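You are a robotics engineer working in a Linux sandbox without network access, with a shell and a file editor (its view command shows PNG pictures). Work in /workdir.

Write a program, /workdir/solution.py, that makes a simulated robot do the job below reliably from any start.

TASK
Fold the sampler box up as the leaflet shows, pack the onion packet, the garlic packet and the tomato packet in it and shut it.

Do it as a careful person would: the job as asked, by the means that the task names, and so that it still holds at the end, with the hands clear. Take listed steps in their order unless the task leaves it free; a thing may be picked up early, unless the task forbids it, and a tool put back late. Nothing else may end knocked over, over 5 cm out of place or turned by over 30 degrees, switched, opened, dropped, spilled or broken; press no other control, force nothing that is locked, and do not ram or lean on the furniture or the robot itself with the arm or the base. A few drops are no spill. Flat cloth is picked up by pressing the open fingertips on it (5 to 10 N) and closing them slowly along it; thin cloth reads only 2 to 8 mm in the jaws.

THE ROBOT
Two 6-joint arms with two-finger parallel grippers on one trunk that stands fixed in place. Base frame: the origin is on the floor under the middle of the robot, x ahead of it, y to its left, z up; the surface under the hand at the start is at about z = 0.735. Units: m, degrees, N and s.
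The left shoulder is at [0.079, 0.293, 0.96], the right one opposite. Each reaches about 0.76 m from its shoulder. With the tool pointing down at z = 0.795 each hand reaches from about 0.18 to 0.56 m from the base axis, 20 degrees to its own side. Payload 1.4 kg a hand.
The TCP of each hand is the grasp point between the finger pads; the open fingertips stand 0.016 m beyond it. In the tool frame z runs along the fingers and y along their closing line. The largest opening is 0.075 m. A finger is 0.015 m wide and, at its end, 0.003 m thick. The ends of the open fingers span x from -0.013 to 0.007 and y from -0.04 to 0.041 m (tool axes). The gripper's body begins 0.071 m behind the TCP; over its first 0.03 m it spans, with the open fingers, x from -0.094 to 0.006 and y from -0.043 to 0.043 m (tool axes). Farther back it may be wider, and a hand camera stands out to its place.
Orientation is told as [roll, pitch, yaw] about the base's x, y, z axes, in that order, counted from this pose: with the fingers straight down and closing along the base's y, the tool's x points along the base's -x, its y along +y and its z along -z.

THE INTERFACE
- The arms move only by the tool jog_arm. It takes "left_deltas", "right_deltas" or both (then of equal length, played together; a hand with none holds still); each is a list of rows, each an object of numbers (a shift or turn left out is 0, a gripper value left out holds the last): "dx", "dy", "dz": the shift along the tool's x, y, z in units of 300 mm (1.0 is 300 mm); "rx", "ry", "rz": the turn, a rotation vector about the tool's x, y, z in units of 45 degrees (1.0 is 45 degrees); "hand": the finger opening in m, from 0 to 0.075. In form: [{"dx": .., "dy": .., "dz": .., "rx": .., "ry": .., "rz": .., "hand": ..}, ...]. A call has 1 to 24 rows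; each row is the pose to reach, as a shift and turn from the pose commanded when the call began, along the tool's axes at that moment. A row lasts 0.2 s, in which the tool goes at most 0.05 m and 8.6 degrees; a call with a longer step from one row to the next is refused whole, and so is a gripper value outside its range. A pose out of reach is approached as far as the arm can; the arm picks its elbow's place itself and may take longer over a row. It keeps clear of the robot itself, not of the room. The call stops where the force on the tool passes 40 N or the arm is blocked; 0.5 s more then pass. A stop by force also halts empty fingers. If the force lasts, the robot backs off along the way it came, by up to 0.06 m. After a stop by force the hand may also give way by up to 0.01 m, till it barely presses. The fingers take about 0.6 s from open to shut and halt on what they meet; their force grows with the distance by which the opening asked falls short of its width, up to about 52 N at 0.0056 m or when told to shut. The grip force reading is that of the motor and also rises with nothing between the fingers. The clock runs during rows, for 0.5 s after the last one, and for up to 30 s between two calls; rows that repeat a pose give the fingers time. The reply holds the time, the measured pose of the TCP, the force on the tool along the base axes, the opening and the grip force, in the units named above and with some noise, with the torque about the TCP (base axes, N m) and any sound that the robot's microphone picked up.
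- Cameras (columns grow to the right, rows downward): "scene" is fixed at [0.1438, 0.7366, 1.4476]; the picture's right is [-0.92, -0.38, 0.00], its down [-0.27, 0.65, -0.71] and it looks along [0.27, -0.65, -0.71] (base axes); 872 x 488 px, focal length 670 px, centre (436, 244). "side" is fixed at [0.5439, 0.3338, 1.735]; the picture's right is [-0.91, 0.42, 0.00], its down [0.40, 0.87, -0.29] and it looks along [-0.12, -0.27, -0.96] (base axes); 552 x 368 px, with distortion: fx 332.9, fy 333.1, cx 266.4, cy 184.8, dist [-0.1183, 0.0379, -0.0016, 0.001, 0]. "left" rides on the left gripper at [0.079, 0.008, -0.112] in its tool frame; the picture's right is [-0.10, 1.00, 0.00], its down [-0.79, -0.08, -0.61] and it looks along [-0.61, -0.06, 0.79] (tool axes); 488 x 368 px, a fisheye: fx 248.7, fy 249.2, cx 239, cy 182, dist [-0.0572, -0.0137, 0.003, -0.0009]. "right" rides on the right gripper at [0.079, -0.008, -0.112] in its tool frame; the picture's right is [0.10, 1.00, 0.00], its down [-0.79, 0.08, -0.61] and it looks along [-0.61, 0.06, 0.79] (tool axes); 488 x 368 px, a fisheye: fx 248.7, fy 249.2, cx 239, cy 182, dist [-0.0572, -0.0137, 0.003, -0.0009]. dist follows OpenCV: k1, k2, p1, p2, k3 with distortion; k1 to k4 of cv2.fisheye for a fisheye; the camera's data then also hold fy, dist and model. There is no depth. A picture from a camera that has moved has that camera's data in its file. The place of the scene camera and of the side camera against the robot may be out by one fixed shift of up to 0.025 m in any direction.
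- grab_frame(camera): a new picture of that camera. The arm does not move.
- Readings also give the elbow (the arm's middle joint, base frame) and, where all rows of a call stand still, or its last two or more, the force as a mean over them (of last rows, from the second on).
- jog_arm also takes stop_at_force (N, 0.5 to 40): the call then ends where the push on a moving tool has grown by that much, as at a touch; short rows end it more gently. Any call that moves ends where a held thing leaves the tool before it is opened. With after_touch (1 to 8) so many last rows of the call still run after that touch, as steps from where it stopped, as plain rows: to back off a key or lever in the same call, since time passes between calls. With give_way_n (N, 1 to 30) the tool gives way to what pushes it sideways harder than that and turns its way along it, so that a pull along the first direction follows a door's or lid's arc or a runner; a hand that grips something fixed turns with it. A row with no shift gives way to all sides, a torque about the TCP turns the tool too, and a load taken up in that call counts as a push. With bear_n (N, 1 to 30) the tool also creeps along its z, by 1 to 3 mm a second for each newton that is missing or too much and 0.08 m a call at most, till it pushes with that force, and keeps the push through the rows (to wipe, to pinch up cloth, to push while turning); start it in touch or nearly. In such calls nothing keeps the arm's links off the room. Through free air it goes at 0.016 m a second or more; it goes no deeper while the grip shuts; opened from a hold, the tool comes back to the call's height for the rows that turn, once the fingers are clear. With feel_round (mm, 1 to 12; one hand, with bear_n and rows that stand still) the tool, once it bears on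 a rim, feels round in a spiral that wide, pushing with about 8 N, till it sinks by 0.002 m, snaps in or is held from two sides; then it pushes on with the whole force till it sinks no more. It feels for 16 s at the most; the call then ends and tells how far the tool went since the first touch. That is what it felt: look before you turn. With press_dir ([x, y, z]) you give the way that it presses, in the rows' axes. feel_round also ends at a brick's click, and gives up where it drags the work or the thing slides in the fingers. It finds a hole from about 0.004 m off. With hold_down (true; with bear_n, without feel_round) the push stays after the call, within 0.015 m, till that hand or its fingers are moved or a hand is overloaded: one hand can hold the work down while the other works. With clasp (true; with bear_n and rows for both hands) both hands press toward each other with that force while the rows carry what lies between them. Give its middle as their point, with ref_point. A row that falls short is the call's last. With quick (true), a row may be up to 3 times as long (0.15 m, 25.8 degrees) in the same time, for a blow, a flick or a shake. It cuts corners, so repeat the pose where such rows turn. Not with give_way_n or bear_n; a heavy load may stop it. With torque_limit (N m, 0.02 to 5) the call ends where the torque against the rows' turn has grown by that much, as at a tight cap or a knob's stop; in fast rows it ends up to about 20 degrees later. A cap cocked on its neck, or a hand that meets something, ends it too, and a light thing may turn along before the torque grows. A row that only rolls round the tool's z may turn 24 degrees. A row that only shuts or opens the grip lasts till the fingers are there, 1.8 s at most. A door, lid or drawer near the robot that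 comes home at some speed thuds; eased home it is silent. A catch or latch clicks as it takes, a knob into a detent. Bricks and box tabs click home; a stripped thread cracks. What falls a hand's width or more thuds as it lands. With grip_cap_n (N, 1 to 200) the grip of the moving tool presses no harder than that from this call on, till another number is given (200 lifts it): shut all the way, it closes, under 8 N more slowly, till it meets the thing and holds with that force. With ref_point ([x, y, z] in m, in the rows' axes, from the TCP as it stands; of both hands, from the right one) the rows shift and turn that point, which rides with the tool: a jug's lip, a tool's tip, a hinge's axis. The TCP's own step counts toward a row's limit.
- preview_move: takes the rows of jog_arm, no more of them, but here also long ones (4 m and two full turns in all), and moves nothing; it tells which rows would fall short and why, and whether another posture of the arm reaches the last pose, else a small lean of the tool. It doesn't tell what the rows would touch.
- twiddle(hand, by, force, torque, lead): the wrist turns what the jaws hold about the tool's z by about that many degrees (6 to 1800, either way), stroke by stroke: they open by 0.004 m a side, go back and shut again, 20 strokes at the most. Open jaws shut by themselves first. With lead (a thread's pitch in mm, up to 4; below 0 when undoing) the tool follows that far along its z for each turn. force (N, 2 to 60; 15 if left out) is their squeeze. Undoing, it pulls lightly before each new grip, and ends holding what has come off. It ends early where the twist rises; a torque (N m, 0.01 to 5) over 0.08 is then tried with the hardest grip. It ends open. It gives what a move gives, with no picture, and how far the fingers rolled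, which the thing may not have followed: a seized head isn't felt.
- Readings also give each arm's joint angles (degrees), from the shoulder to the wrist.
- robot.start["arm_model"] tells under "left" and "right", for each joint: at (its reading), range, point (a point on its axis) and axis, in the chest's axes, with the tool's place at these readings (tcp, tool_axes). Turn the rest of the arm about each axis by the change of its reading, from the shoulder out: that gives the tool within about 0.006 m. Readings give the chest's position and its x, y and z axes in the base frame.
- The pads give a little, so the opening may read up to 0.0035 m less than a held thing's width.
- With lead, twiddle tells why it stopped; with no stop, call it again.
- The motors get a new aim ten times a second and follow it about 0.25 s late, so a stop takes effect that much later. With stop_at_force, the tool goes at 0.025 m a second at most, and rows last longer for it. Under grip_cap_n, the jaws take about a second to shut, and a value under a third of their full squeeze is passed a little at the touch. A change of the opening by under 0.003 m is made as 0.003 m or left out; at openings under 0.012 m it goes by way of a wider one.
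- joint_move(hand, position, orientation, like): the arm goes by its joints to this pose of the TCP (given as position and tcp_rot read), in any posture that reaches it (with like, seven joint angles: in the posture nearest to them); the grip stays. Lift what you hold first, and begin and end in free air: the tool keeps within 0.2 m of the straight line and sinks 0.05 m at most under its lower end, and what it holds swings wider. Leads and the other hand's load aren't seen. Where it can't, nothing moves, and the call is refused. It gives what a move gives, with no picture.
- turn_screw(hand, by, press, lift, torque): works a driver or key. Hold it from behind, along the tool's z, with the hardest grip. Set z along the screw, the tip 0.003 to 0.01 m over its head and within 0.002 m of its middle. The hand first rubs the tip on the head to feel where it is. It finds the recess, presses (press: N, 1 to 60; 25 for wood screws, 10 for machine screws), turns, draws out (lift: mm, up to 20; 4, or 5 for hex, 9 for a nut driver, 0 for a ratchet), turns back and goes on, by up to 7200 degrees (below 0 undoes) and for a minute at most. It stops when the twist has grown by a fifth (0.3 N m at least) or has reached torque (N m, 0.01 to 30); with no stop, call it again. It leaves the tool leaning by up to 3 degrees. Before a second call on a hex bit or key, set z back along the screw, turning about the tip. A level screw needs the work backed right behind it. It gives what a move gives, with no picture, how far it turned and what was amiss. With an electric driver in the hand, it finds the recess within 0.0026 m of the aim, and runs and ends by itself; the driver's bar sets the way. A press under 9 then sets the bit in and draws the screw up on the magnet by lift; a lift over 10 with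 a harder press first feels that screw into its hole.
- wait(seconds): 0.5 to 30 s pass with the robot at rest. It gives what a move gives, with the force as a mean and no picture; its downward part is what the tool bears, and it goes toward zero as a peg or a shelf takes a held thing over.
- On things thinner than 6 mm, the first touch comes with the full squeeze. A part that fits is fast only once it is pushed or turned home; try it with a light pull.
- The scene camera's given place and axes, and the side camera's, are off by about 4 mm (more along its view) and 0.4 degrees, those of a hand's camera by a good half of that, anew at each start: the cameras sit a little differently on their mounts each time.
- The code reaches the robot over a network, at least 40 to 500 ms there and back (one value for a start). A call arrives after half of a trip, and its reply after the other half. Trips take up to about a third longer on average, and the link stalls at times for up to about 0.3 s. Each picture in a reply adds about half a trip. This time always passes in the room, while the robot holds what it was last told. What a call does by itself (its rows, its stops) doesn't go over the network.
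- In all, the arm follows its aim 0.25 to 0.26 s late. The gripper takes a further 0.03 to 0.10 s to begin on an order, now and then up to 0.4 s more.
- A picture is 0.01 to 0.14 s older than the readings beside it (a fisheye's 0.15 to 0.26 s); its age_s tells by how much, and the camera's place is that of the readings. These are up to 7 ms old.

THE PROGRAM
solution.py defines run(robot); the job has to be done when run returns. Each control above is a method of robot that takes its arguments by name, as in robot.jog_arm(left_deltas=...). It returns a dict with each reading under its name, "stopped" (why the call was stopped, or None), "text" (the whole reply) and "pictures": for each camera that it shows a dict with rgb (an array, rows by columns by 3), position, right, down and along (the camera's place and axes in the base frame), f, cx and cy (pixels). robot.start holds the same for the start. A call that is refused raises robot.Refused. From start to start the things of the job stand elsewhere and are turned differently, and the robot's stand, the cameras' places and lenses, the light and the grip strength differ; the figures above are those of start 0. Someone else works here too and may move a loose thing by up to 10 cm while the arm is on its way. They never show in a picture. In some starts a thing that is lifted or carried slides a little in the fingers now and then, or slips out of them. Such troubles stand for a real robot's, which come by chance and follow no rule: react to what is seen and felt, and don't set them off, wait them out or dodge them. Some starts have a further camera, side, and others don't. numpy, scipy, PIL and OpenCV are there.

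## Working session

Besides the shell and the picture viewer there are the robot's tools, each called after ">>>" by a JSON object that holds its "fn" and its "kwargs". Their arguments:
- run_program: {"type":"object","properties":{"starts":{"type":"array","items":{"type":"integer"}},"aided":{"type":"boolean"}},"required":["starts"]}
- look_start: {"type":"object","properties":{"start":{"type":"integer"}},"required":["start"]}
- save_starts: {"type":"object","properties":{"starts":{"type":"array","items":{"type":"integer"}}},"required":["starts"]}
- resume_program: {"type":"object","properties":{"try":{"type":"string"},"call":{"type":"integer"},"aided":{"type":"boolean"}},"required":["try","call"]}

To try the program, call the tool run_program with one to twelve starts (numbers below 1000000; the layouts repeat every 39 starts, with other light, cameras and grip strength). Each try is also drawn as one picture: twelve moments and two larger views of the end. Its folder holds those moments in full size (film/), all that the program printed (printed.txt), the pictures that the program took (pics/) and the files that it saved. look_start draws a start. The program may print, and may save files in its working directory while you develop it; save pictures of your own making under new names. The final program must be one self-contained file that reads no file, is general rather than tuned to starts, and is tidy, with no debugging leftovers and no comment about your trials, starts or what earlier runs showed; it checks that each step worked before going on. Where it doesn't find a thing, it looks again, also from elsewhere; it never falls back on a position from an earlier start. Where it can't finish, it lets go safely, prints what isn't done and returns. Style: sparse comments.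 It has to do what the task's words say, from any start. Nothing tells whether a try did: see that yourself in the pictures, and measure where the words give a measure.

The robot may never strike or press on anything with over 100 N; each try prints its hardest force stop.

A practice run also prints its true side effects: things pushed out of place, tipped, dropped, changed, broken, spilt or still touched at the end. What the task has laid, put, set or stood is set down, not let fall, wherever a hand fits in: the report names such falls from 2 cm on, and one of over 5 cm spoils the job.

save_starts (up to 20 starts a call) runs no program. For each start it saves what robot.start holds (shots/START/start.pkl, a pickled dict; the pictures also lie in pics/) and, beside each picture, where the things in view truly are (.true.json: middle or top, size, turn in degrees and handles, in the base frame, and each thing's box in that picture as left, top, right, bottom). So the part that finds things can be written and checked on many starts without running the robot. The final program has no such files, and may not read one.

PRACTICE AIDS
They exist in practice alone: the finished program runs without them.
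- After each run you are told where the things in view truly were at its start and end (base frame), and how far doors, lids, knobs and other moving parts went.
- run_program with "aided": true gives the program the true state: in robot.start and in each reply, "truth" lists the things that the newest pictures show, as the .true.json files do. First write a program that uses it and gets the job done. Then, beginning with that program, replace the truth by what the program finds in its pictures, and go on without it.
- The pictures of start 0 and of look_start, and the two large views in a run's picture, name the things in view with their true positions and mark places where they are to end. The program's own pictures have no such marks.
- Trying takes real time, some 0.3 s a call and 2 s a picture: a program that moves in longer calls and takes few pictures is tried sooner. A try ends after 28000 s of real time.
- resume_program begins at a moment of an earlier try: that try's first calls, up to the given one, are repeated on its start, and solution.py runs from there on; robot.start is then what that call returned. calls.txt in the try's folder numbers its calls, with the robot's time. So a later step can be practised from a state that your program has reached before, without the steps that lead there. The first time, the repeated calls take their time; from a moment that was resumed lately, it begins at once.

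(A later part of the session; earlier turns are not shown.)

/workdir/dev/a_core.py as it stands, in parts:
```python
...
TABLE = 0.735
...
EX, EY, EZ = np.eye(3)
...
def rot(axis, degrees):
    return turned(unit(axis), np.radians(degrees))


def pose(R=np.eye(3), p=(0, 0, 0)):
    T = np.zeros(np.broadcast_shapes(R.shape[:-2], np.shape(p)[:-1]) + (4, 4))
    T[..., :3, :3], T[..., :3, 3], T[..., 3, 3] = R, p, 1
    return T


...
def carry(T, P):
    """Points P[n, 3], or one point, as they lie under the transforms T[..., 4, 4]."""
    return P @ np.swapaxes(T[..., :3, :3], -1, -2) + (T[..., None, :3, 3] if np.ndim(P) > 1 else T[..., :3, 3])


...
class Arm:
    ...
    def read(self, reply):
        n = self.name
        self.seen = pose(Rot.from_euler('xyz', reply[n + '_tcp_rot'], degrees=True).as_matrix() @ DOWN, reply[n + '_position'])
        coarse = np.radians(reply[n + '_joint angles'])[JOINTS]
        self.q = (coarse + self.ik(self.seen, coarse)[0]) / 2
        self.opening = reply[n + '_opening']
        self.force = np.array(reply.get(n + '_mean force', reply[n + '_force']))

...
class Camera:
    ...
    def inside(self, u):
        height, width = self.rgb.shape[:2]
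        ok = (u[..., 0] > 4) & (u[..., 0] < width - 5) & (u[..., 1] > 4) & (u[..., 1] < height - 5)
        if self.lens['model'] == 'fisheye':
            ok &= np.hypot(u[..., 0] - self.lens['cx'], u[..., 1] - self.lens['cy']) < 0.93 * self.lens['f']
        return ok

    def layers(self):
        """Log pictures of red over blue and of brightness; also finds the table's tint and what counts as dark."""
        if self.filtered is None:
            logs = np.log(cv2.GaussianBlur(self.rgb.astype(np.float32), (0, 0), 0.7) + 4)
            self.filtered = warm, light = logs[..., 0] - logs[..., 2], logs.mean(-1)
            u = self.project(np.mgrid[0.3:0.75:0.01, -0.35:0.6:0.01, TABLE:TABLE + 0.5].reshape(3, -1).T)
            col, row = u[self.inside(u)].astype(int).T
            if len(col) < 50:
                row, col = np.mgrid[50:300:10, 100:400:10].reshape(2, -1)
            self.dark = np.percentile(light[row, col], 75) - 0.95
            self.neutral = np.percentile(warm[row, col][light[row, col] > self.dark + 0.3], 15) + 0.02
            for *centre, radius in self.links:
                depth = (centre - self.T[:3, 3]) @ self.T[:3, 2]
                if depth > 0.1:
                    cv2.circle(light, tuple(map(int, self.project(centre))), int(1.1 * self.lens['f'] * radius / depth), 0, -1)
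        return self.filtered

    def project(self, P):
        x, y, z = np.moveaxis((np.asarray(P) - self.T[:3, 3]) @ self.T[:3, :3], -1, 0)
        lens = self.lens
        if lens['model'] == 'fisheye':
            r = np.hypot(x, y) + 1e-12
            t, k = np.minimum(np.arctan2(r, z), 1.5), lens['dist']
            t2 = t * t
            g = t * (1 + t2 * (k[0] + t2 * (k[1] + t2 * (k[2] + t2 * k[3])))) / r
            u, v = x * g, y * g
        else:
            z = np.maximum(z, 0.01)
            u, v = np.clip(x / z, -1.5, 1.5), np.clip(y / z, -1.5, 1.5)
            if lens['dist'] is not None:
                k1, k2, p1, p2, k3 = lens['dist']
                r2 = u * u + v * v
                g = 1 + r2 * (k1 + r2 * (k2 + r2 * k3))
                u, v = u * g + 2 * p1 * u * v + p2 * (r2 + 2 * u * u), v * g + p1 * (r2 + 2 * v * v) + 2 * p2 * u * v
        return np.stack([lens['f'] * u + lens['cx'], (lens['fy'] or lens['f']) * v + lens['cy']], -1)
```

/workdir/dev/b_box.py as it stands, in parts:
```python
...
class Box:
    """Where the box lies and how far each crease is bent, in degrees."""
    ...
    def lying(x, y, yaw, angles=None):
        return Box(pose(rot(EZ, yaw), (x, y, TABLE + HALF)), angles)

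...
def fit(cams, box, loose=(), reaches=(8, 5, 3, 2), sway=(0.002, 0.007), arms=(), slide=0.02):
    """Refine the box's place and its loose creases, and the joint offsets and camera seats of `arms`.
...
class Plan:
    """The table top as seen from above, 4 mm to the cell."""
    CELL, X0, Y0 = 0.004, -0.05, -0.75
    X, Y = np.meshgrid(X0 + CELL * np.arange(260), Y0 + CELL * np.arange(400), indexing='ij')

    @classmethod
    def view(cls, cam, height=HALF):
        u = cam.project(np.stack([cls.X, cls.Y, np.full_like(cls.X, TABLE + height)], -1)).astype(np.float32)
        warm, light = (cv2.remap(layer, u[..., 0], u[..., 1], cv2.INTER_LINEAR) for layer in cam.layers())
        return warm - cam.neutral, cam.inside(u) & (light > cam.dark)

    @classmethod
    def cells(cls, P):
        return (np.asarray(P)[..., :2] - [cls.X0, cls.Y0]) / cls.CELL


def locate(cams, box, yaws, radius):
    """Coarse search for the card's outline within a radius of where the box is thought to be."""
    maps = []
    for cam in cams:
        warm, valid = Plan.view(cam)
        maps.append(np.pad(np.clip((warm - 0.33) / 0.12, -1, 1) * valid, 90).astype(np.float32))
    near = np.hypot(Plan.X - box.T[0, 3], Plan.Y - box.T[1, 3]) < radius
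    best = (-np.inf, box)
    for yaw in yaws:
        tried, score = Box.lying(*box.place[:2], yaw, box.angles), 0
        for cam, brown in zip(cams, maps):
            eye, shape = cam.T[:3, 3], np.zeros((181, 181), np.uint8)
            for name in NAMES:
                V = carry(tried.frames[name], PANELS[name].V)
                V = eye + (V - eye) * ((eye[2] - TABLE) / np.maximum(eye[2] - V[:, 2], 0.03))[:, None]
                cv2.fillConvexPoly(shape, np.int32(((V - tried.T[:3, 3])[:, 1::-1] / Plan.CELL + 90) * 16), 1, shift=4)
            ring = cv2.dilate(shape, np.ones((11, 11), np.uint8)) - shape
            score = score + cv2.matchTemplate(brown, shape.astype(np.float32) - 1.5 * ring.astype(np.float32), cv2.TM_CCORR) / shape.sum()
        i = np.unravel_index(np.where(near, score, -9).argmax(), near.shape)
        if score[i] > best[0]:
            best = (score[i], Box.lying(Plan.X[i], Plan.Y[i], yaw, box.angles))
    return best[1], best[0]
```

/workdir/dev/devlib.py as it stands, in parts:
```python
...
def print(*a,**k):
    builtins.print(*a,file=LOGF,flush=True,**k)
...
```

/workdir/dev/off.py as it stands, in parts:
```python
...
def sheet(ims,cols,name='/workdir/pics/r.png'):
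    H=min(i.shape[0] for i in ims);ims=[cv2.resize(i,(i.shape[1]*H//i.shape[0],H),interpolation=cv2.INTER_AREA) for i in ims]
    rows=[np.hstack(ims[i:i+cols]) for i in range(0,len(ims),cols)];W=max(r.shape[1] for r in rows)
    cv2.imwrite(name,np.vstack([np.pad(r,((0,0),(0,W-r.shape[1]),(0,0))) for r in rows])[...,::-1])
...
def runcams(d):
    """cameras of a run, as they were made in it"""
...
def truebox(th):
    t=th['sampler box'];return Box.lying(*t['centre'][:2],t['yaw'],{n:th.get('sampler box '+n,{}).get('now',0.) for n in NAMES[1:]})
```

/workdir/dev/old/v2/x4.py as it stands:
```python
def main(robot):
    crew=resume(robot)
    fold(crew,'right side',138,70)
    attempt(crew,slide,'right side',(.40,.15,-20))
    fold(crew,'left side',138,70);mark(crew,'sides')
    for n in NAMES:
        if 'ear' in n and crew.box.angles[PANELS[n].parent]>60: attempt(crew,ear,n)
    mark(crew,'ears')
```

View /workdir/pics/r.png

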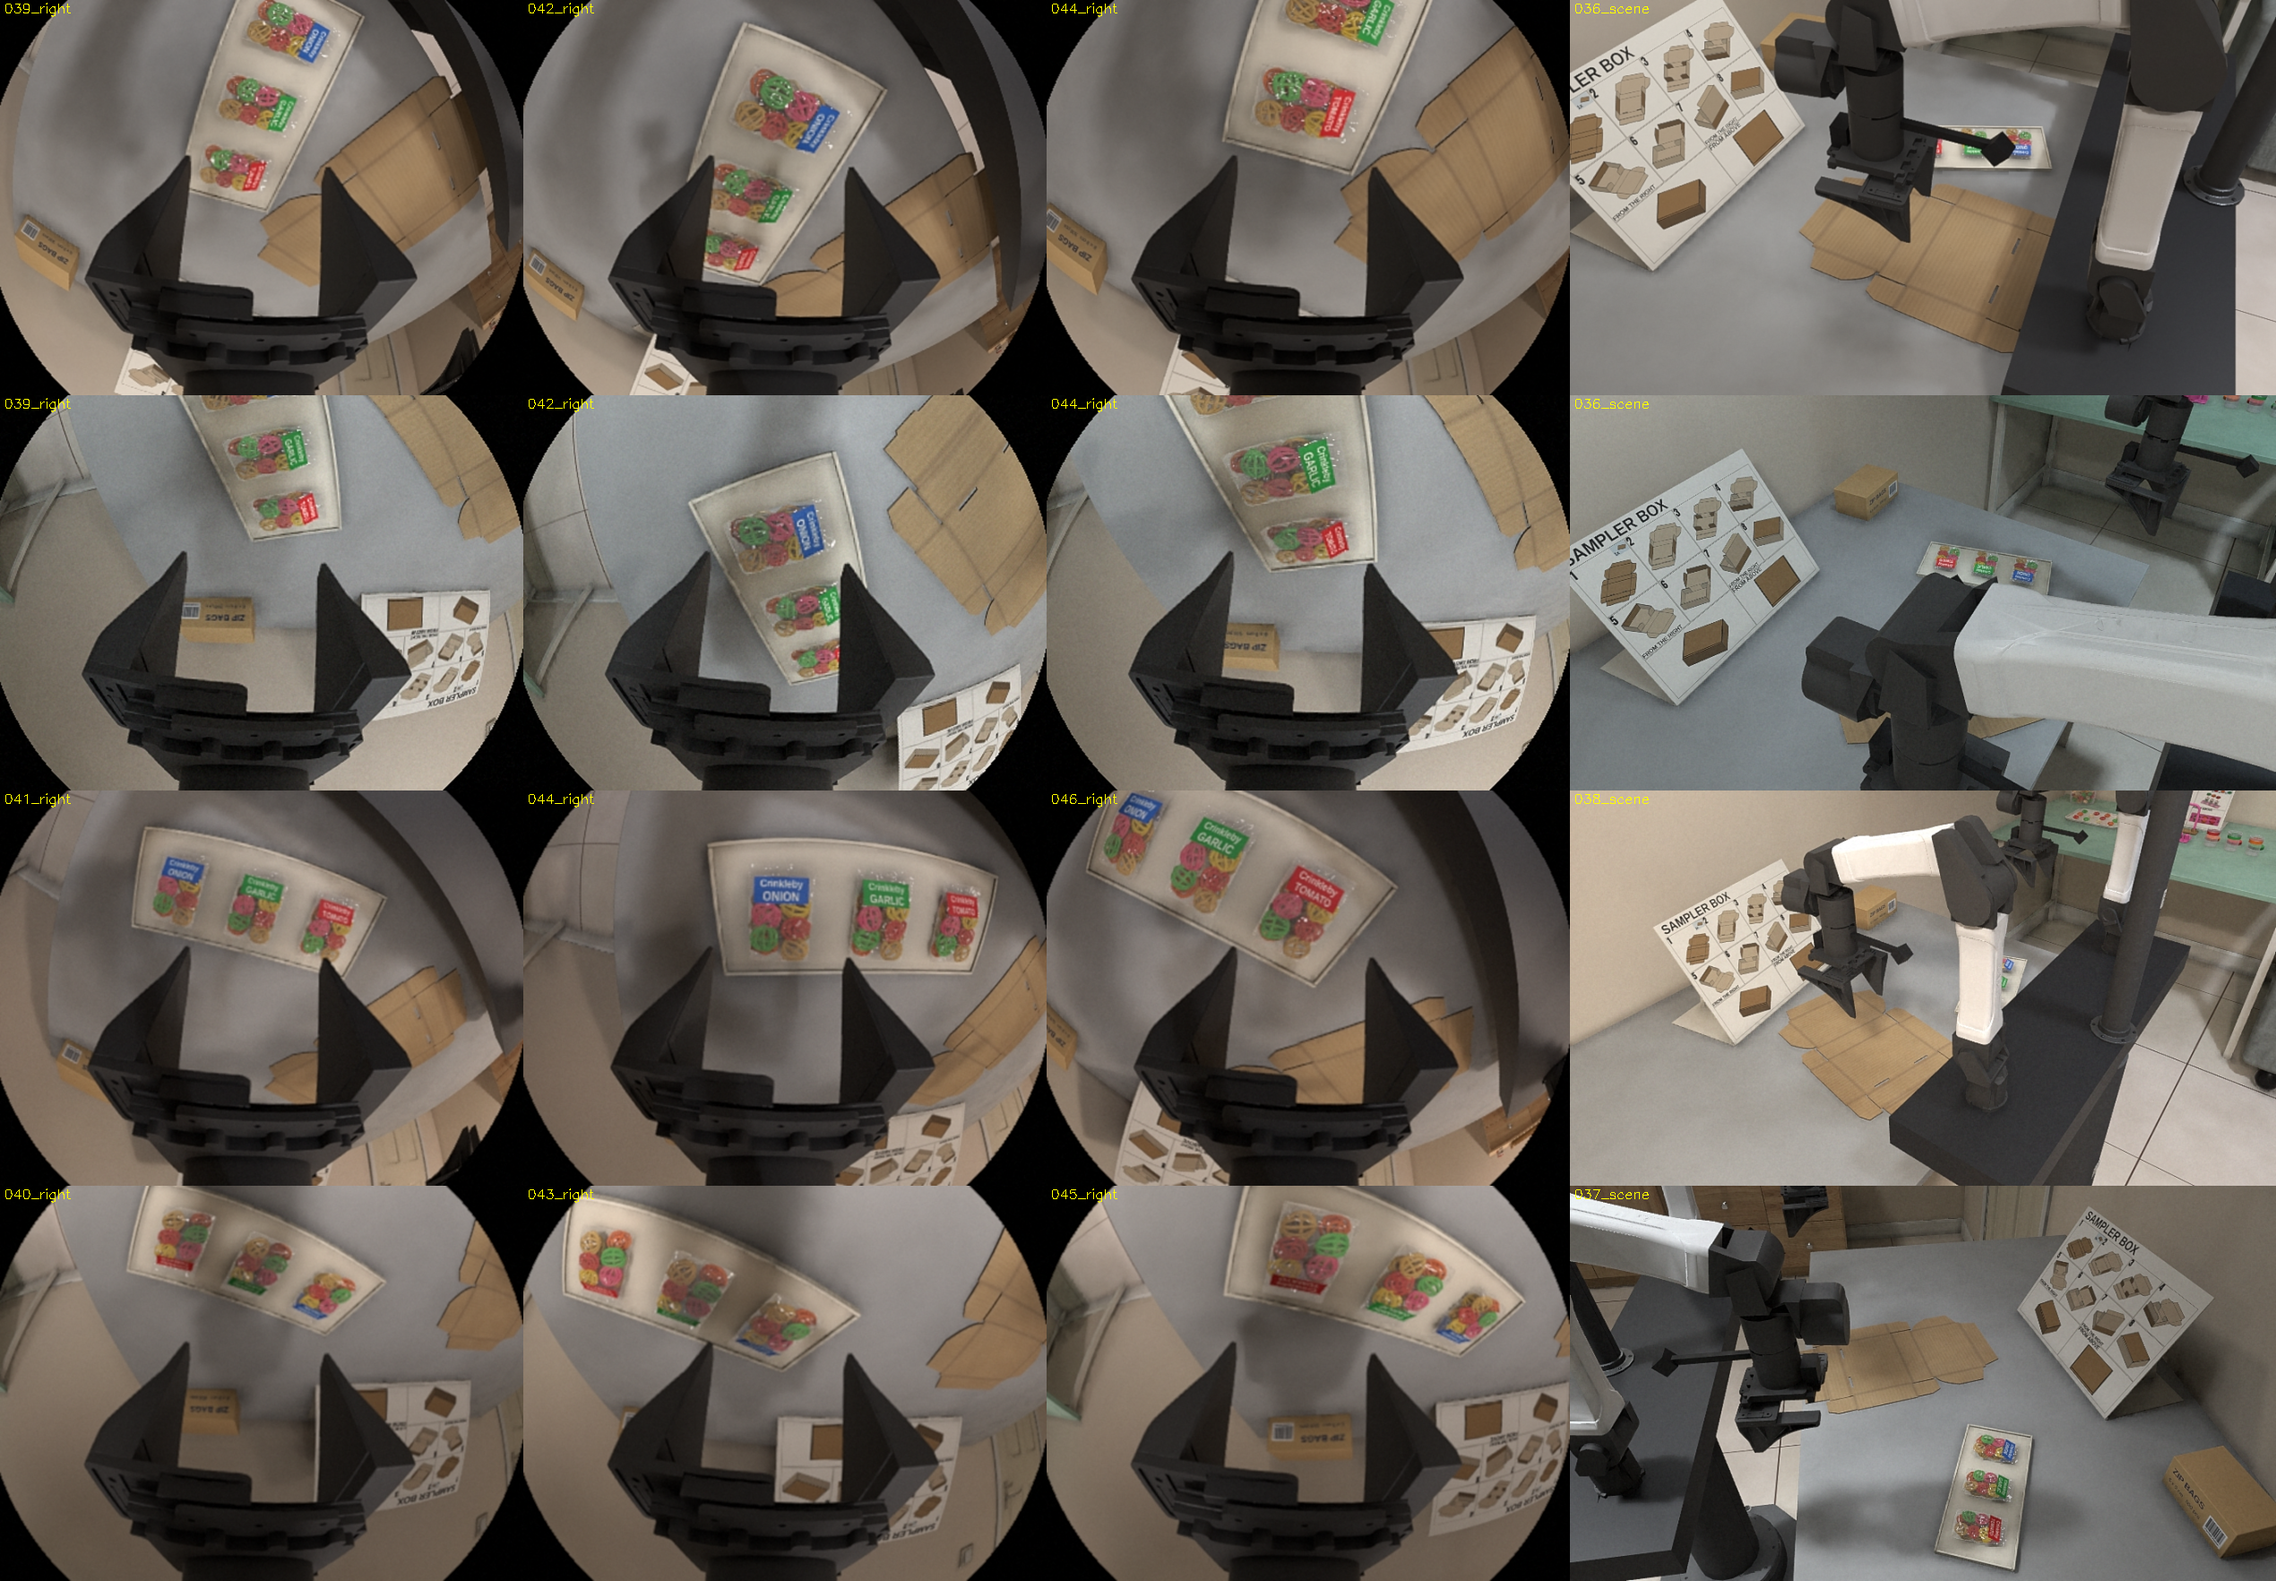

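```bash
cd /workdir/dev && cat > sv.py <<'E'
from off import *
def surveyed(d):
    arms,cams=runcams(d);st=pickle.load(open(d+'/log.pkl','rb'))[0]
    n=2+sum(c.arm is None for c in cams[2:4])
    box,_=locate(cams[:n],Box.lying(.4,.1,0),range(-180,180,6),.6)
    use=cams[2:n+8]
    box,_=fit(use,box,reaches=(24,16,10,6,4,3,2,2),sway=(.0015,.005),arms=list(arms.values()))
    places={c.info['name']:c.T for c in use if c.arm is None}
    for c in cams[n+8:]: c.T=places.get(c.info['name'],c.info['T'])
    return box,use,cams[n+8:]
def data():
    f='/workdir/dev/sv.pkl'
    D=pickle.load(open(f,'rb')) if os.path.exists(f) else {}
    for d in sorted(glob.glob('/workdir/runs/063_*')):
        k=int(d.split('start')[1])
        if k not in D: D[k]=surveyed(d);pickle.dump(D,open(f,'wb'))
    return D
E
cat > t12.py <<'E'
from sv import *
D=data();ims=[]
for k in sorted(D):
    box,use,more=D[k];G=[];C=[]
    for cam in use+more[:2]:
        u=cam.project(np.stack([Plan.X,Plan.Y,Plan.X*0+TABLE],-1)).astype(np.float32)
        warm,light=(cv2.remap(l,u[...,0],u[...,1],cv2.INTER_LINEAR) for l in cam.layers())
        ok=cam.inside(u)&(light>cam.dark)
        rgb=cv2.remap(cam.rgb,u[...,0],u[...,1],cv2.INTER_LINEAR).astype(float)
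        g=np.hypot(cv2.Sobel(light,-1,1,0),cv2.Sobel(light,-1,0,1))/8
        ok=cv2.erode(np.uint8(ok),np.ones((3,3)))>0
        G.append(np.where(ok,cv2.GaussianBlur(np.minimum(g,.06)*ok,(0,0),2)/(cv2.GaussianBlur(ok*1.,(0,0),2)+1e-6),np.nan));C.append(np.where(ok[...,None],rgb,np.nan))
    import warnings;warnings.simplefilter('ignore')
    g=np.nan_to_num(np.nanmedian(G,0),nan=.06);c=np.nan_to_num(np.nanmedian(C,0))
    ims+=[np.uint8(c)[::-1,::-1].copy(),np.uint8(np.repeat(np.clip(g/.03*255,0,255)[...,None],3,-1))[::-1,::-1].copy()]
    cv2.putText(ims[-2],str(k),(3,14),0,.5,(255,255,0),1)
sheet(ims,4)
E
time python3 t12.py
```

```text
real	0m22.914s
user	0m26.309s
sys	0m1.985s
```

View /workdir/pics/r.png

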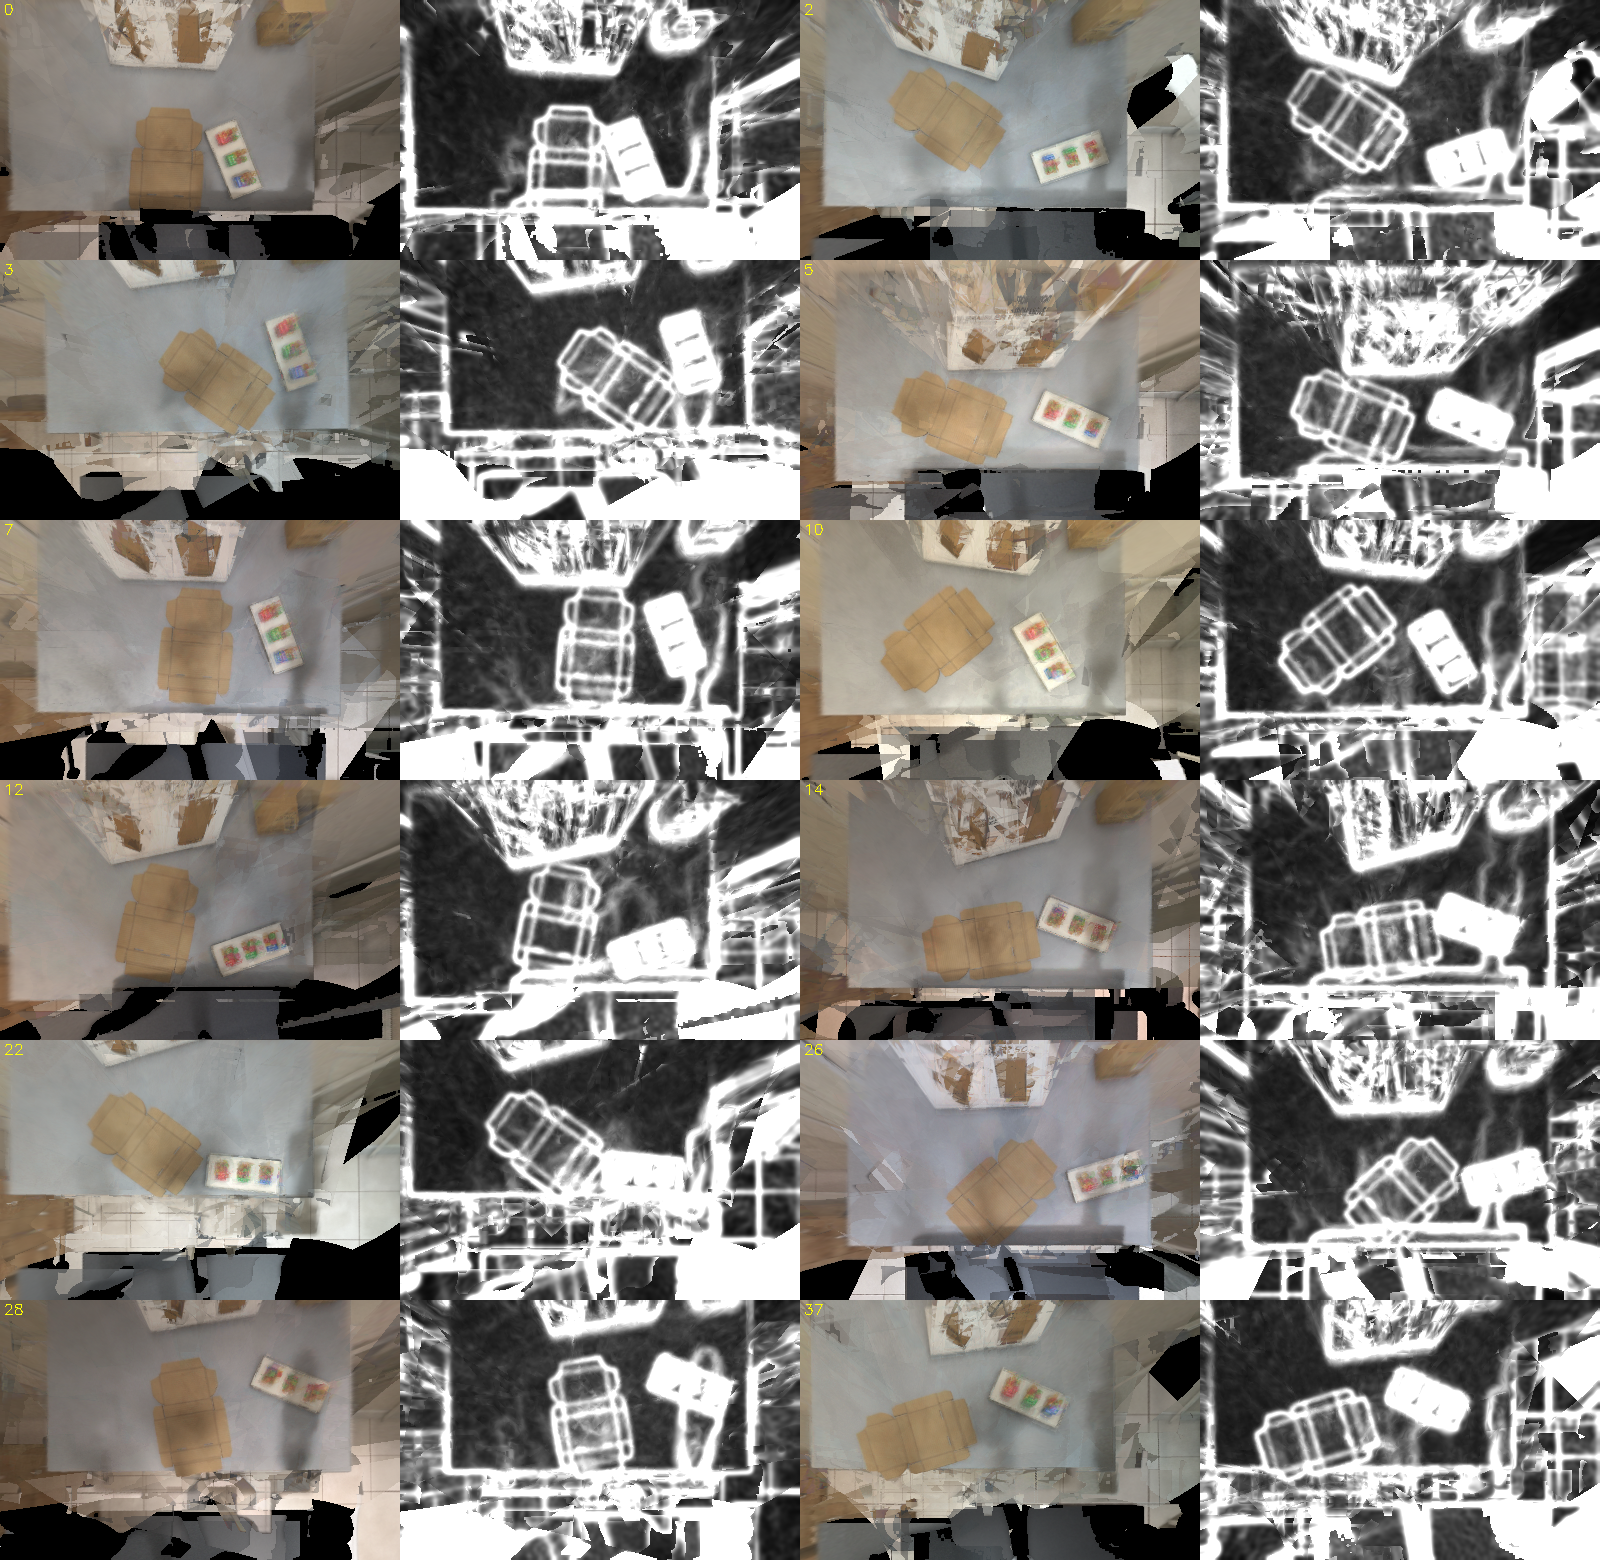

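```bash
cd /workdir/dev && cat > t13.py <<'E'
from sv import *
D=data();ims=[]
for k in sorted(D):
    box,use,more=D[k];th=more[-1].info['truth'];tb=truebox(th)
    for cam,n in ((more[-2],'onion'),(more[-3],'garlic'),(more[-1],'tomato')):
        t=th[n+' packet'];T=pose(rot(EZ,t['yaw']),t['centre'])
        g=np.mgrid[-.06:.06:.001,-.045:.045:.001];P=carry(T,np.stack([g[1],-g[0],g[0]*0+.004],-1).reshape(-1,3)).reshape(*g[0].shape,3)
        u=cam.project(P).astype(np.float32);rgb=cv2.remap(cam.rgb,u[...,0],u[...,1],cv2.INTER_LINEAR)
        L=np.log(cv2.GaussianBlur(cam.rgb.astype(np.float32),(0,0),.7)+4);c=np.dstack([L[...,0]-L[...,1],L[...,1]-L[...,2]])
        v=cam.project(np.mgrid[0.3:0.75:0.01, -0.35:0.6:0.01, TABLE:TABLE + 0.5].reshape(3, -1).T);col,row=v[cam.inside(v)].astype(int).T;light=cam.layers()[1]
        s=c[row,col][(light[row,col]>cam.dark+.3)&(cam.layers()[0][row,col]<cam.neutral+.1)];c-=np.median(s,0)
        c=cv2.remap(c,u[...,0],u[...,1],cv2.INTER_LINEAR);rg,gb=c[...,0],c[...,1]
        m=np.zeros_like(rgb);m[np.hypot(rg,gb)>.27]=(120,120,120);m[(rg>.55)]=(255,0,0);m[(rg<-.15)&(gb>0)]=(0,255,0);m[(gb<-.2)&(rg<0)]=(0,0,255)
        cv2.rectangle(rgb,(19,16),(71,104),(255,255,0),1);cv2.rectangle(m,(19,16),(71,104),(255,255,0),1)
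        ims.append(np.hstack([rgb,m]))
sheet(ims,9)
E
time python3 t13.py
```

```text
real	0m0.760s
user	0m0.761s
sys	0m0.189s
```

View /workdir/pics/r.png

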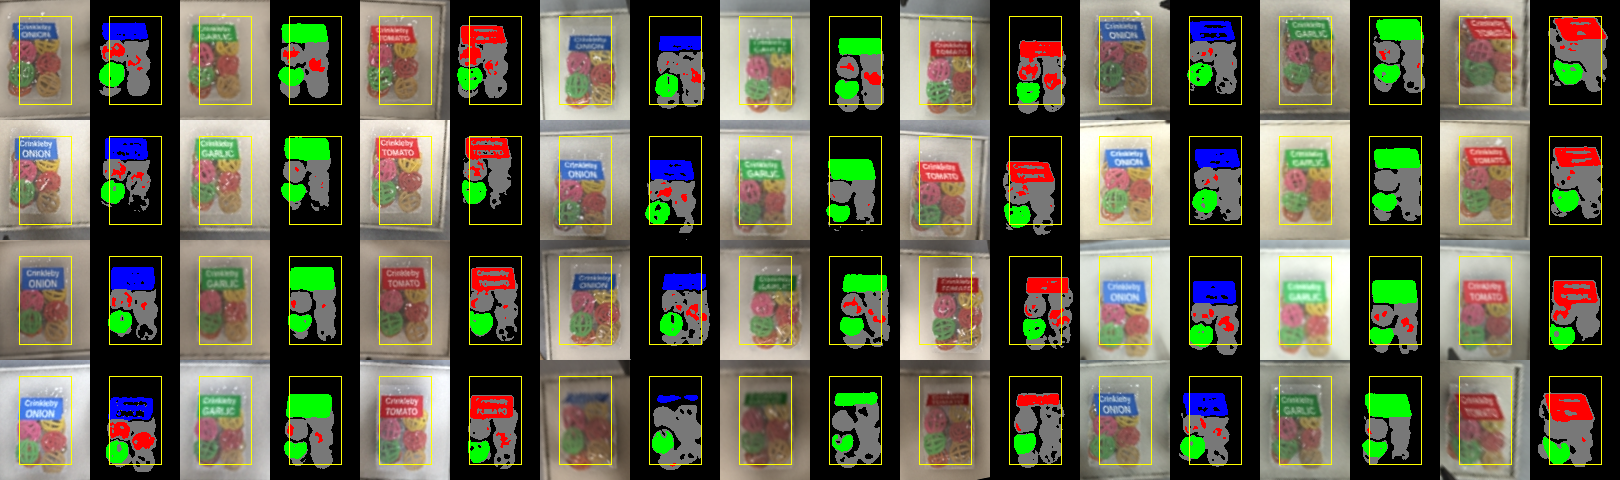

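```bash
cd /workdir/dev && cat x3.py x4.py x6.py x7.py | cut -c1-220; cat ../runs/043_start11/log.txt | cut -c1-170 | head -90
```

```text
def main(robot):
    crew=resume(robot)
    for n in NAMES:
        if 'ear' in n and crew.box.angles[PANELS[n].parent]>60: attempt(crew,ear,n)
    mark(crew,'ears')
    attempt(crew,front);mark(crew,'front');attempt(crew,roll);mark(crew,'roll')
def roll_front(box, spot, side, yaw):
    C = box.crease('front wall')
    finger = -int(np.sign(leaning(C, yaw)[:, 1] @ C[:3, 1]))
    def way(front, top, inner, radius, lean, jaw=None, inward=0, down=0, off=0, **more):
        bent = box.bent({'front wall': front, 'wall top': top, 'inner wall': inner})
        point = carry(bent.frames['inner wall'], mm(spot, -123 - radius, -1.5 - off))
        jaw = round(point[1] + 0.0705, 4) if jaw is None else jaw
        R, tip = rot(C[:3, 0], -lean) @ leaning(C, yaw, 0, side), fingertip(jaw, finger)
        return Way(tipped(R, point, tip), jaw, inward * EY - down * EZ, bent, tip, **more)
    front, top = box.angles['front wall'], box.slope('inner wall') - box.angles['front wall']
    start = way(front, top, 0, 20, 20, 0.05, off=16)
    W=[way(front, top, 0, 20, 20, 0.05), way(62, top + 8, 2, 22, 18, 0.05, 1), way(80, max(top + 12, 50), 5, 24, 14, 0.05, 1.5, 1),
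       way(88, 62, 6, 27, 10, 0.05, 1.5, 3), way(89, 75, 9, 29, 7, 0.05, 1.5, 5),way(89, 92, 10, 30, 5, 0.05, 1, 7),way(89, 95, 22, 30, 3, 0.045, 0, 8),
       way(89, 95, 36, 31, 0, 0.045, -2, 9),way(89, 96, 52, 35, 0, 0.04, -4, 8),way(89, 96, 60, 43, 0, 0.034, -4, 8)]
    clear = way(90, 90, 90, 33, 0, 0.03, off=10)
    return [Leg([start.free(0.04 * EZ)], speed=0.1), Leg([start]), Leg(W[:5],speed=.04),Leg(W[5:8],speed=.04),*[Leg([w], speed=0.04) for w in W[8:]],
            Leg([way(90, 96, 60, 43, 0, None, -1, 1, order=0)], 1,speed=0.03, squeeze=12, closing=0.03),
            Leg([way(90, 90, 90, 39, 0, None, 0, 0, order=0)], 1,speed=0.03, squeeze=22),
            Leg([way(90, 90, 90, 39, 0, None, 0, 0, order=0)], 1,speed=0.03, squeeze=35),
            Leg([way(90, 90, 90, 43, -4, None, 0, 16, order=0)], 1,speed=0.03, squeeze=12),
            Leg([way(90, 90, 90, 40, 0, None, 0, 0, order=0)], speed=0.03, squeeze=12),
            Leg([clear, clear, clear.free(0.045 * EZ)], speed=0.1, squeeze=200)]
def main(robot):
    crew=resume(robot);crew.rig.picture('scene');crew.table=true_table(.217)
    do(crew,[roll_task(crew.box)]);crew.rig.picture('scene');show(crew.rig,'end');mark(crew,'roll')
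def main(robot):
    crew=resume(robot);rig=crew.rig
    def drag(spots,d,N,mu,jaw=0.0,out=10,side=0,roll=0,speed=.05):
        b=crew.box;paths={}
        for h,spot in spots.items():
            ws=[]
            for s in np.linspace(0,1,4):
                B=Box.lying(*(b.place+s*np.array(d)));p=carry(B.T,mm(*spot,1.5))
                v=unit(carry(Box.lying(*(b.place+(s+.01)*np.array(d))).T,mm(*spot,1.5))-p)
                ws.append(Way(standing(leaning(facing(crew.arms[h],p),90+roll,out,side),p,jaw),jaw,-N*EZ+mu*N*v))
            paths[h]=ws
        crew.travel(**{h:paths[h][0].back(.05) if h in paths else Way(crew.parks[h],0.075) for h in HANDS})
        rig.move(.1,**{h:[w[0].back(.008),w[0].but(force=-2*EZ,speed=.015),w[0].but(force=-N*EZ)] for h,w in paths.items()})
        p0=tbox().place;h=list(spots)[0];t0=crew.arms[h].tool[:3,3];o=[]
        for k in range(4):
            rig.move(speed,**{h:[w[k]] for h,w in paths.items()});o.append(I((crew.arms[h].tool[:3,3]-t0)[:2]*1e3)+'/'+I((tbox().place-p0)*[1e3,1e3,1]))
        F=crew.arms[h].force
        rig.move(.1,**{h:[w[-1].free(),w[-1].back(.03)] for h,w in paths.items()})
        crew.box=Box.lying(*(crew.box.place+tbox().place-p0))
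        print(N,mu,jaw,out,side,speed,*o,'end',I((tbox().place-p0)*[1e3,1e3,1]),F)
    s=1
    for k in (dict(N=8),dict(N=4),dict(N=16),dict(N=8,jaw=.02),dict(N=8,jaw=.075),dict(N=8,out=0),dict(N=8,out=30),dict(N=8,out=-10),dict(N=8,side=20),dict(N=8,speed=.15)):
        drag({'left':(0,0)},(0,.06*s,0),mu=.5,**k);s=-s
def main(robot):
    crew=resume(robot);rig=crew.rig
    for n,s,split in (('left side',-1,1),('right side',1,0)):
      try:
        ways=crew.engage(lambda b:raise_strokes(b,n,(0,),143),'floor',grid((-60*s,-20*s),(-35,0,35)),22,[n])
        C=crew.box.crease(n);arm=crew.arms[crew.hand]
        ways=[w.but(force=w.force+C[:3,1]) if 2<i<6 else w for i,w in enumerate(ways)]
        for k in range(2):
            e0=crew.push(ways[:4])@C[:3,:3];print(I(e0*1e3),I(arm.force@C[:3,:3]))
            for ws in ([[w] for w in ways[4:9]] if split else [ways[4:9]]):
                e=crew.push(ws,.015)@C[:3,:3];print('  ',ws[-1].box.angles[n],I(e*1e3),round(tangles()[n],1),I(arm.force@C[:3,:3]))
            if e[1]>-.012: break
            crew.push([ways[8].free(),ways[8].free(C[:3,1]*.04),ways[0].free(C[:3,1]*.005)],.1)
        crew.leave([ways[8].free(C[:3,1]*.03)]);crew.box=crew.box.bent(tangles())
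      except Trouble as e: print(e);crew.recover()
> right side left z 20,21,-96 x -4,98,20 hold None err 7,2,0 t 185.2 cpu 0.2
  = LS76 RS83 | 422,142,736,-18,0
> left side left z 7,0,-100 x 0,100,0 hold None err 6,2,0 t 206.4 cpu 0.2
  slid 9 415,170,0 -> 420,162,0
> left side left z -22,-21,-95 x 5,-98,20 hold None err 4,5,0 t 230.7 cpu 0.2
  = LS85 RS83 LB-5 LF-5 | 417,163,736,0,0
mark sides t 247.4
> left back ear left z 12,-34,-93 x 6,-94,35 hold 60,-140,4 err 5,5,0 t 253.8 cpu 0.2
  = LS85 RS83 LB82 LF-5 F-1 | 417,164,737,0,0
> left front ear left z 7,-17,-98 x 10,98,-17 hold 60,-140,5 err 8,-2,-1 t 286.6 cpu 0.2
  = LS85 RS83 LB82 LF69 | 417,164,737,0,0
> left side left z -6,-42,-90 x -3,91,-42 hold None err 4,4,0 t 321.2 cpu 0.2
  slid 9 310,170,0 -> 300,179,0
  planning 4 s
> right back ear left z -12,-34,-93 x -3,94,-34 hold 0,-140,2 err 1,4,0 t 342.0 cpu 0.2
  = LS85 RS83 LB82 RB70 LF69 | 300,179,737,0,0
> left side left z -7,0,-100 x 0,100,0 hold None err 3,4,0 t 374.2 cpu 0.2
  slid 9 345,170,-36 -> 340,169,-35
> right front ear right z -12,34,-93 x -3,-94,-34 hold 60,215,2 err 5,8,-1 t 400.9 cpu 0.2
  = LS85 RS82 LB82 RB70 LF69 RF48 | 340,169,737,-36,0
> left side left z -7,0,-100 x 0,-100,0 hold None err 3,4,0 t 428.1 cpu 0.2
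  slid 9 345,170,-54 -> 340,163,-53
> right front ear right z 12,23,-97 x 75,62,24 hold -60,215,2 err 2,6,1 t 450.9 cpu 0.2
  = LS85 RS82 LB82 RB70 LF68 RF69 | 340,163,737,-53,0
mark ears t 475.1
> left side left z 7,0,-100 x 0,-100,0 hold None err 5,1,0 t 483.0 cpu 0.2
  slid 9 380,170,-36 -> 382,163,-37
> inner wall left z 0,3,-100 x -100,0,0 hold None err 6,0,0 t 502.6 cpu 0.2
  = LS85 RS82 LB82 RB69 LF68 RF68 T6 | 383,162,737,-37,0
> inner wall left z 0,4,-100 x -100,0,0 hold None err 5,1,0 t 517.6 cpu 0.1
  = LS85 RS82 LB82 RB69 LF68 RF68 T20 I2 | 386,166,737,-37,0
> inner wall left z 0,4,-100 x -100,0,0 hold None err 6,1,0 t 531.7 cpu 0.2
! stopped in row 6 (left hand): the held thing left the tool; the commanded pose is now the measured one LS85 RS82 LB82 RB69 LF72 RF74 T118 I9
  = LS85 RS82 LB82 RB69 LF68 RF68 F1 T62 I4 | 404,186,736,-36,0
mark inner t 553.4
> inner wall right z 0,34,-94 x -100,0,0 hold -45,12,3 err 4,3,0 t 559.7 cpu 0.4
  = LS74 RS73 LB82 RB69 LF69 RF69 F40 T34 | 404,186,736,-36,0
mark lift t 581.8
> left side left z 7,0,-100 x 0,-100,0 hold None err 5,3,0 t 586.3 cpu 0.2
  slid 9 380,125,-36 -> 378,125,-36
> inner wall right z 0,34,-94 x 100,0,0 hold -30,40,5 err 3,5,0 t 609.1 cpu 0.2
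   jaw 50.0/50.0 e -1,-1,1 F 0,1,3 x 0,0,0 lag 5 LS81 LF74 T37
   jaw 55.8/55.0 e -4,13,7 F -1,-10,3 x 0,0,0 lag 10 RS82 LF106 RF108 F92 T64 I9
   jaw 55.8/55.0 e -7,2,-1 F 0,-3,13 x 0,0,-3 lag 58 RS86 LF96 RF91 F91 I89
   jaw 38.7/34.5 e -9,-4,-26 F -1,-8,1 x 0,0,0 lag 14 RS86 LF89 RF89 F87 T52 I83
   jaw 36.7/10.0 e -7,9,-10 F -2,12,-3 x 0,0,0 lag 18 RS86 LF89 RF89 F87 T42 I96
! the right hand missed its grip LS85 RS86 LB81 RB69 LF89 RF89 F87 T42 I96
  = LS84 RS87 LB81 RB68 LF83 RF89 F88 T38 I58 P1 | 360,95,737,-34,0
mark roll t 651.9
```

```bash
cd /workdir/dev && python3 - <<'E'
import re
s=open('a_core.py').read()
old=s[s.index("    def layers(self):"):s.index("    def project(self, P):")]
new='''    def layers(self):
        """Log pictures of red over blue and of brightness; also finds the table's tint and what counts as dark."""
        if self.filtered is None:
            self.logs = logs = np.log(cv2.GaussianBlur(self.rgb.astype(np.float32), (0, 0), 0.7) + 4)
            self.filtered = warm, light = logs[..., 0] - logs[..., 2], logs.mean(-1)
            u = self.project(np.mgrid[0.3:0.75:0.01, -0.35:0.6:0.01, TABLE:TABLE + 0.5].reshape(3, -1).T)
            col, row = u[self.inside(u)].astype(int).T
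            if len(col) < 50:
                row, col = np.mgrid[50:300:10, 100:400:10].reshape(2, -1)
            self.dark = np.percentile(light[row, col], 75) - 0.95
            lit = light[row, col] > self.dark + 0.3
            self.neutral = np.percentile(warm[row, col][lit], 15) + 0.02
            self.grey = np.median(logs[row, col][lit & (warm[row, col] < self.neutral + 0.1)], 0)
            for *centre, radius in self.links:
                depth = (centre - self.T[:3, 3]) @ self.T[:3, 2]
                if depth > 0.1:
                    cv2.circle(light, tuple(map(int, self.project(centre))), int(1.1 * self.lens['f'] * radius / depth), 0, -1)
        return self.filtered

    def sample(self, P, *layers):
        """Where a grid of points is in plain view, and what the layers have there."""
        u = self.project(P).astype(np.float32)
        light, *values = (cv2.remap(layer, u[..., 0], u[..., 1], cv2.INTER_LINEAR) for layer in (self.layers()[1], *layers))
        return [self.inside(u) & (light > self.dark), *values]

    def inks(self):
        """How red, green and blue each pixel is; grey and card count as none of them."""
        self.layers()
        red, green, blue = np.moveaxis(self.logs - self.grey, -1, 0)
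        hue = (red - green) - 0.7 * np.maximum(green - blue, 0)
        return np.clip(np.dstack([hue - 0.14, -hue - 0.14, np.minimum(blue - red, blue - green) - 0.08]) / 0.12, 0, 1)

'''
s=s.replace(old,new)
open('a_core.py','w').write(s)
s=open('b_box.py').read()
old=s[s.index("    @classmethod\n    def view"):s.index("    @classmethod\n    def cells")]
s=s.replace(old,'')
s=s.replace("""indexing='ij')

    @classmethod""","""indexing='ij')
    POINTS = np.stack([X, Y, 0 * X + TABLE], -1)

    @classmethod""")
s=s.replace("""        warm, valid = Plan.view(cam)
        maps.append(np.pad(np.clip((warm - 0.33) / 0.12, -1, 1) * valid, 90).astype(np.float32))""","""        valid, warm = cam.sample(Plan.POINTS, cam.layers()[0])
        maps.append(np.pad(np.clip((warm - cam.neutral - 0.33) / 0.12, -1, 1) * valid, 90).astype(np.float32))""")
open('b_box.py','w').write(s)
E
cat > t14.py <<'E'
from sv import *
D=data();ims=[];acc={}
for k in sorted(D):
    box,use,more=D[k];th=more[-1].info['truth'];tb=truebox(th)
    for cam,n in ((more[-2],'onion'),(more[-3],'garlic'),(more[-1],'tomato')):
        t=th[n+' packet'];T=pose(rot(EZ,t['yaw']),t['centre'])
        g=np.mgrid[-.06:.06:.001,-.045:.045:.001];P=carry(T,np.stack([g[1],-g[0],g[0]*0+.004],-1).reshape(-1,3)).reshape(*g[0].shape,3)
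        ok,m,rgb=cam.sample(P,cam.inks(),cam.rgb);acc.setdefault(n,[]).append(m)
        w=(m[...,1]>.5)&(g[0]>-.002);print(n[0],(np.array([g[1][w].mean(),-g[0][w].mean()])*1e3).round(),end=' ')
        ims.append(np.hstack([rgb,np.uint8(m*255)]))
ims+=[np.hstack([np.uint8(np.mean(a,0)*255)]*2) for a in acc.values()]
box,use,more=D[5]
sheet(ims,9);a=cv2.imread('/workdir/pics/r.png')
sheet([np.uint8(c.inks()*255) for c in (D[5][1][0],D[12][1][1],D[14][2][-1],D[37][2][-3])],4);b=cv2.imread('/workdir/pics/r.png')
cv2.imwrite('/workdir/pics/r.png',np.vstack([a,cv2.resize(b,(a.shape[1],b.shape[0]*a.shape[1]//b.shape[1]))]))
E
rm sv.pkl; time python3 t14.py
```

```text
o [-23. -14.] g [-24. -16.] t [-26. -18.] o [ -8. -25.] g [ -4. -23.] t [ -6. -30.] o [-15. -14.] g [ -8. -13.] t [ -7. -12.] o [-23. -12.] g [-22. -12.] t [-22. -11.] o [-11. -24.] g [ -8. -20.] t [-16. -34.] o [-10. -20.] g [-10. -21.] t [-10. -19.] o [-15. -21.] g [-16. -22.] t [-15. -23.] o [ -2. -22.] g [ -3. -24.] t [  1. -26.] o [ -8. -26.] g [ -4. -19.] t [-12. -35.] o [-12. -24.] g [-13. -22.] t [-13. -27.] o [-13. -21.] g [-13. -22.] t [-11. -23.] o [-20. -24.] g [-19. -26.] t [-19. -31.] 
real	0m19.907s
user	0m22.476s
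sys	0m2.461s
```

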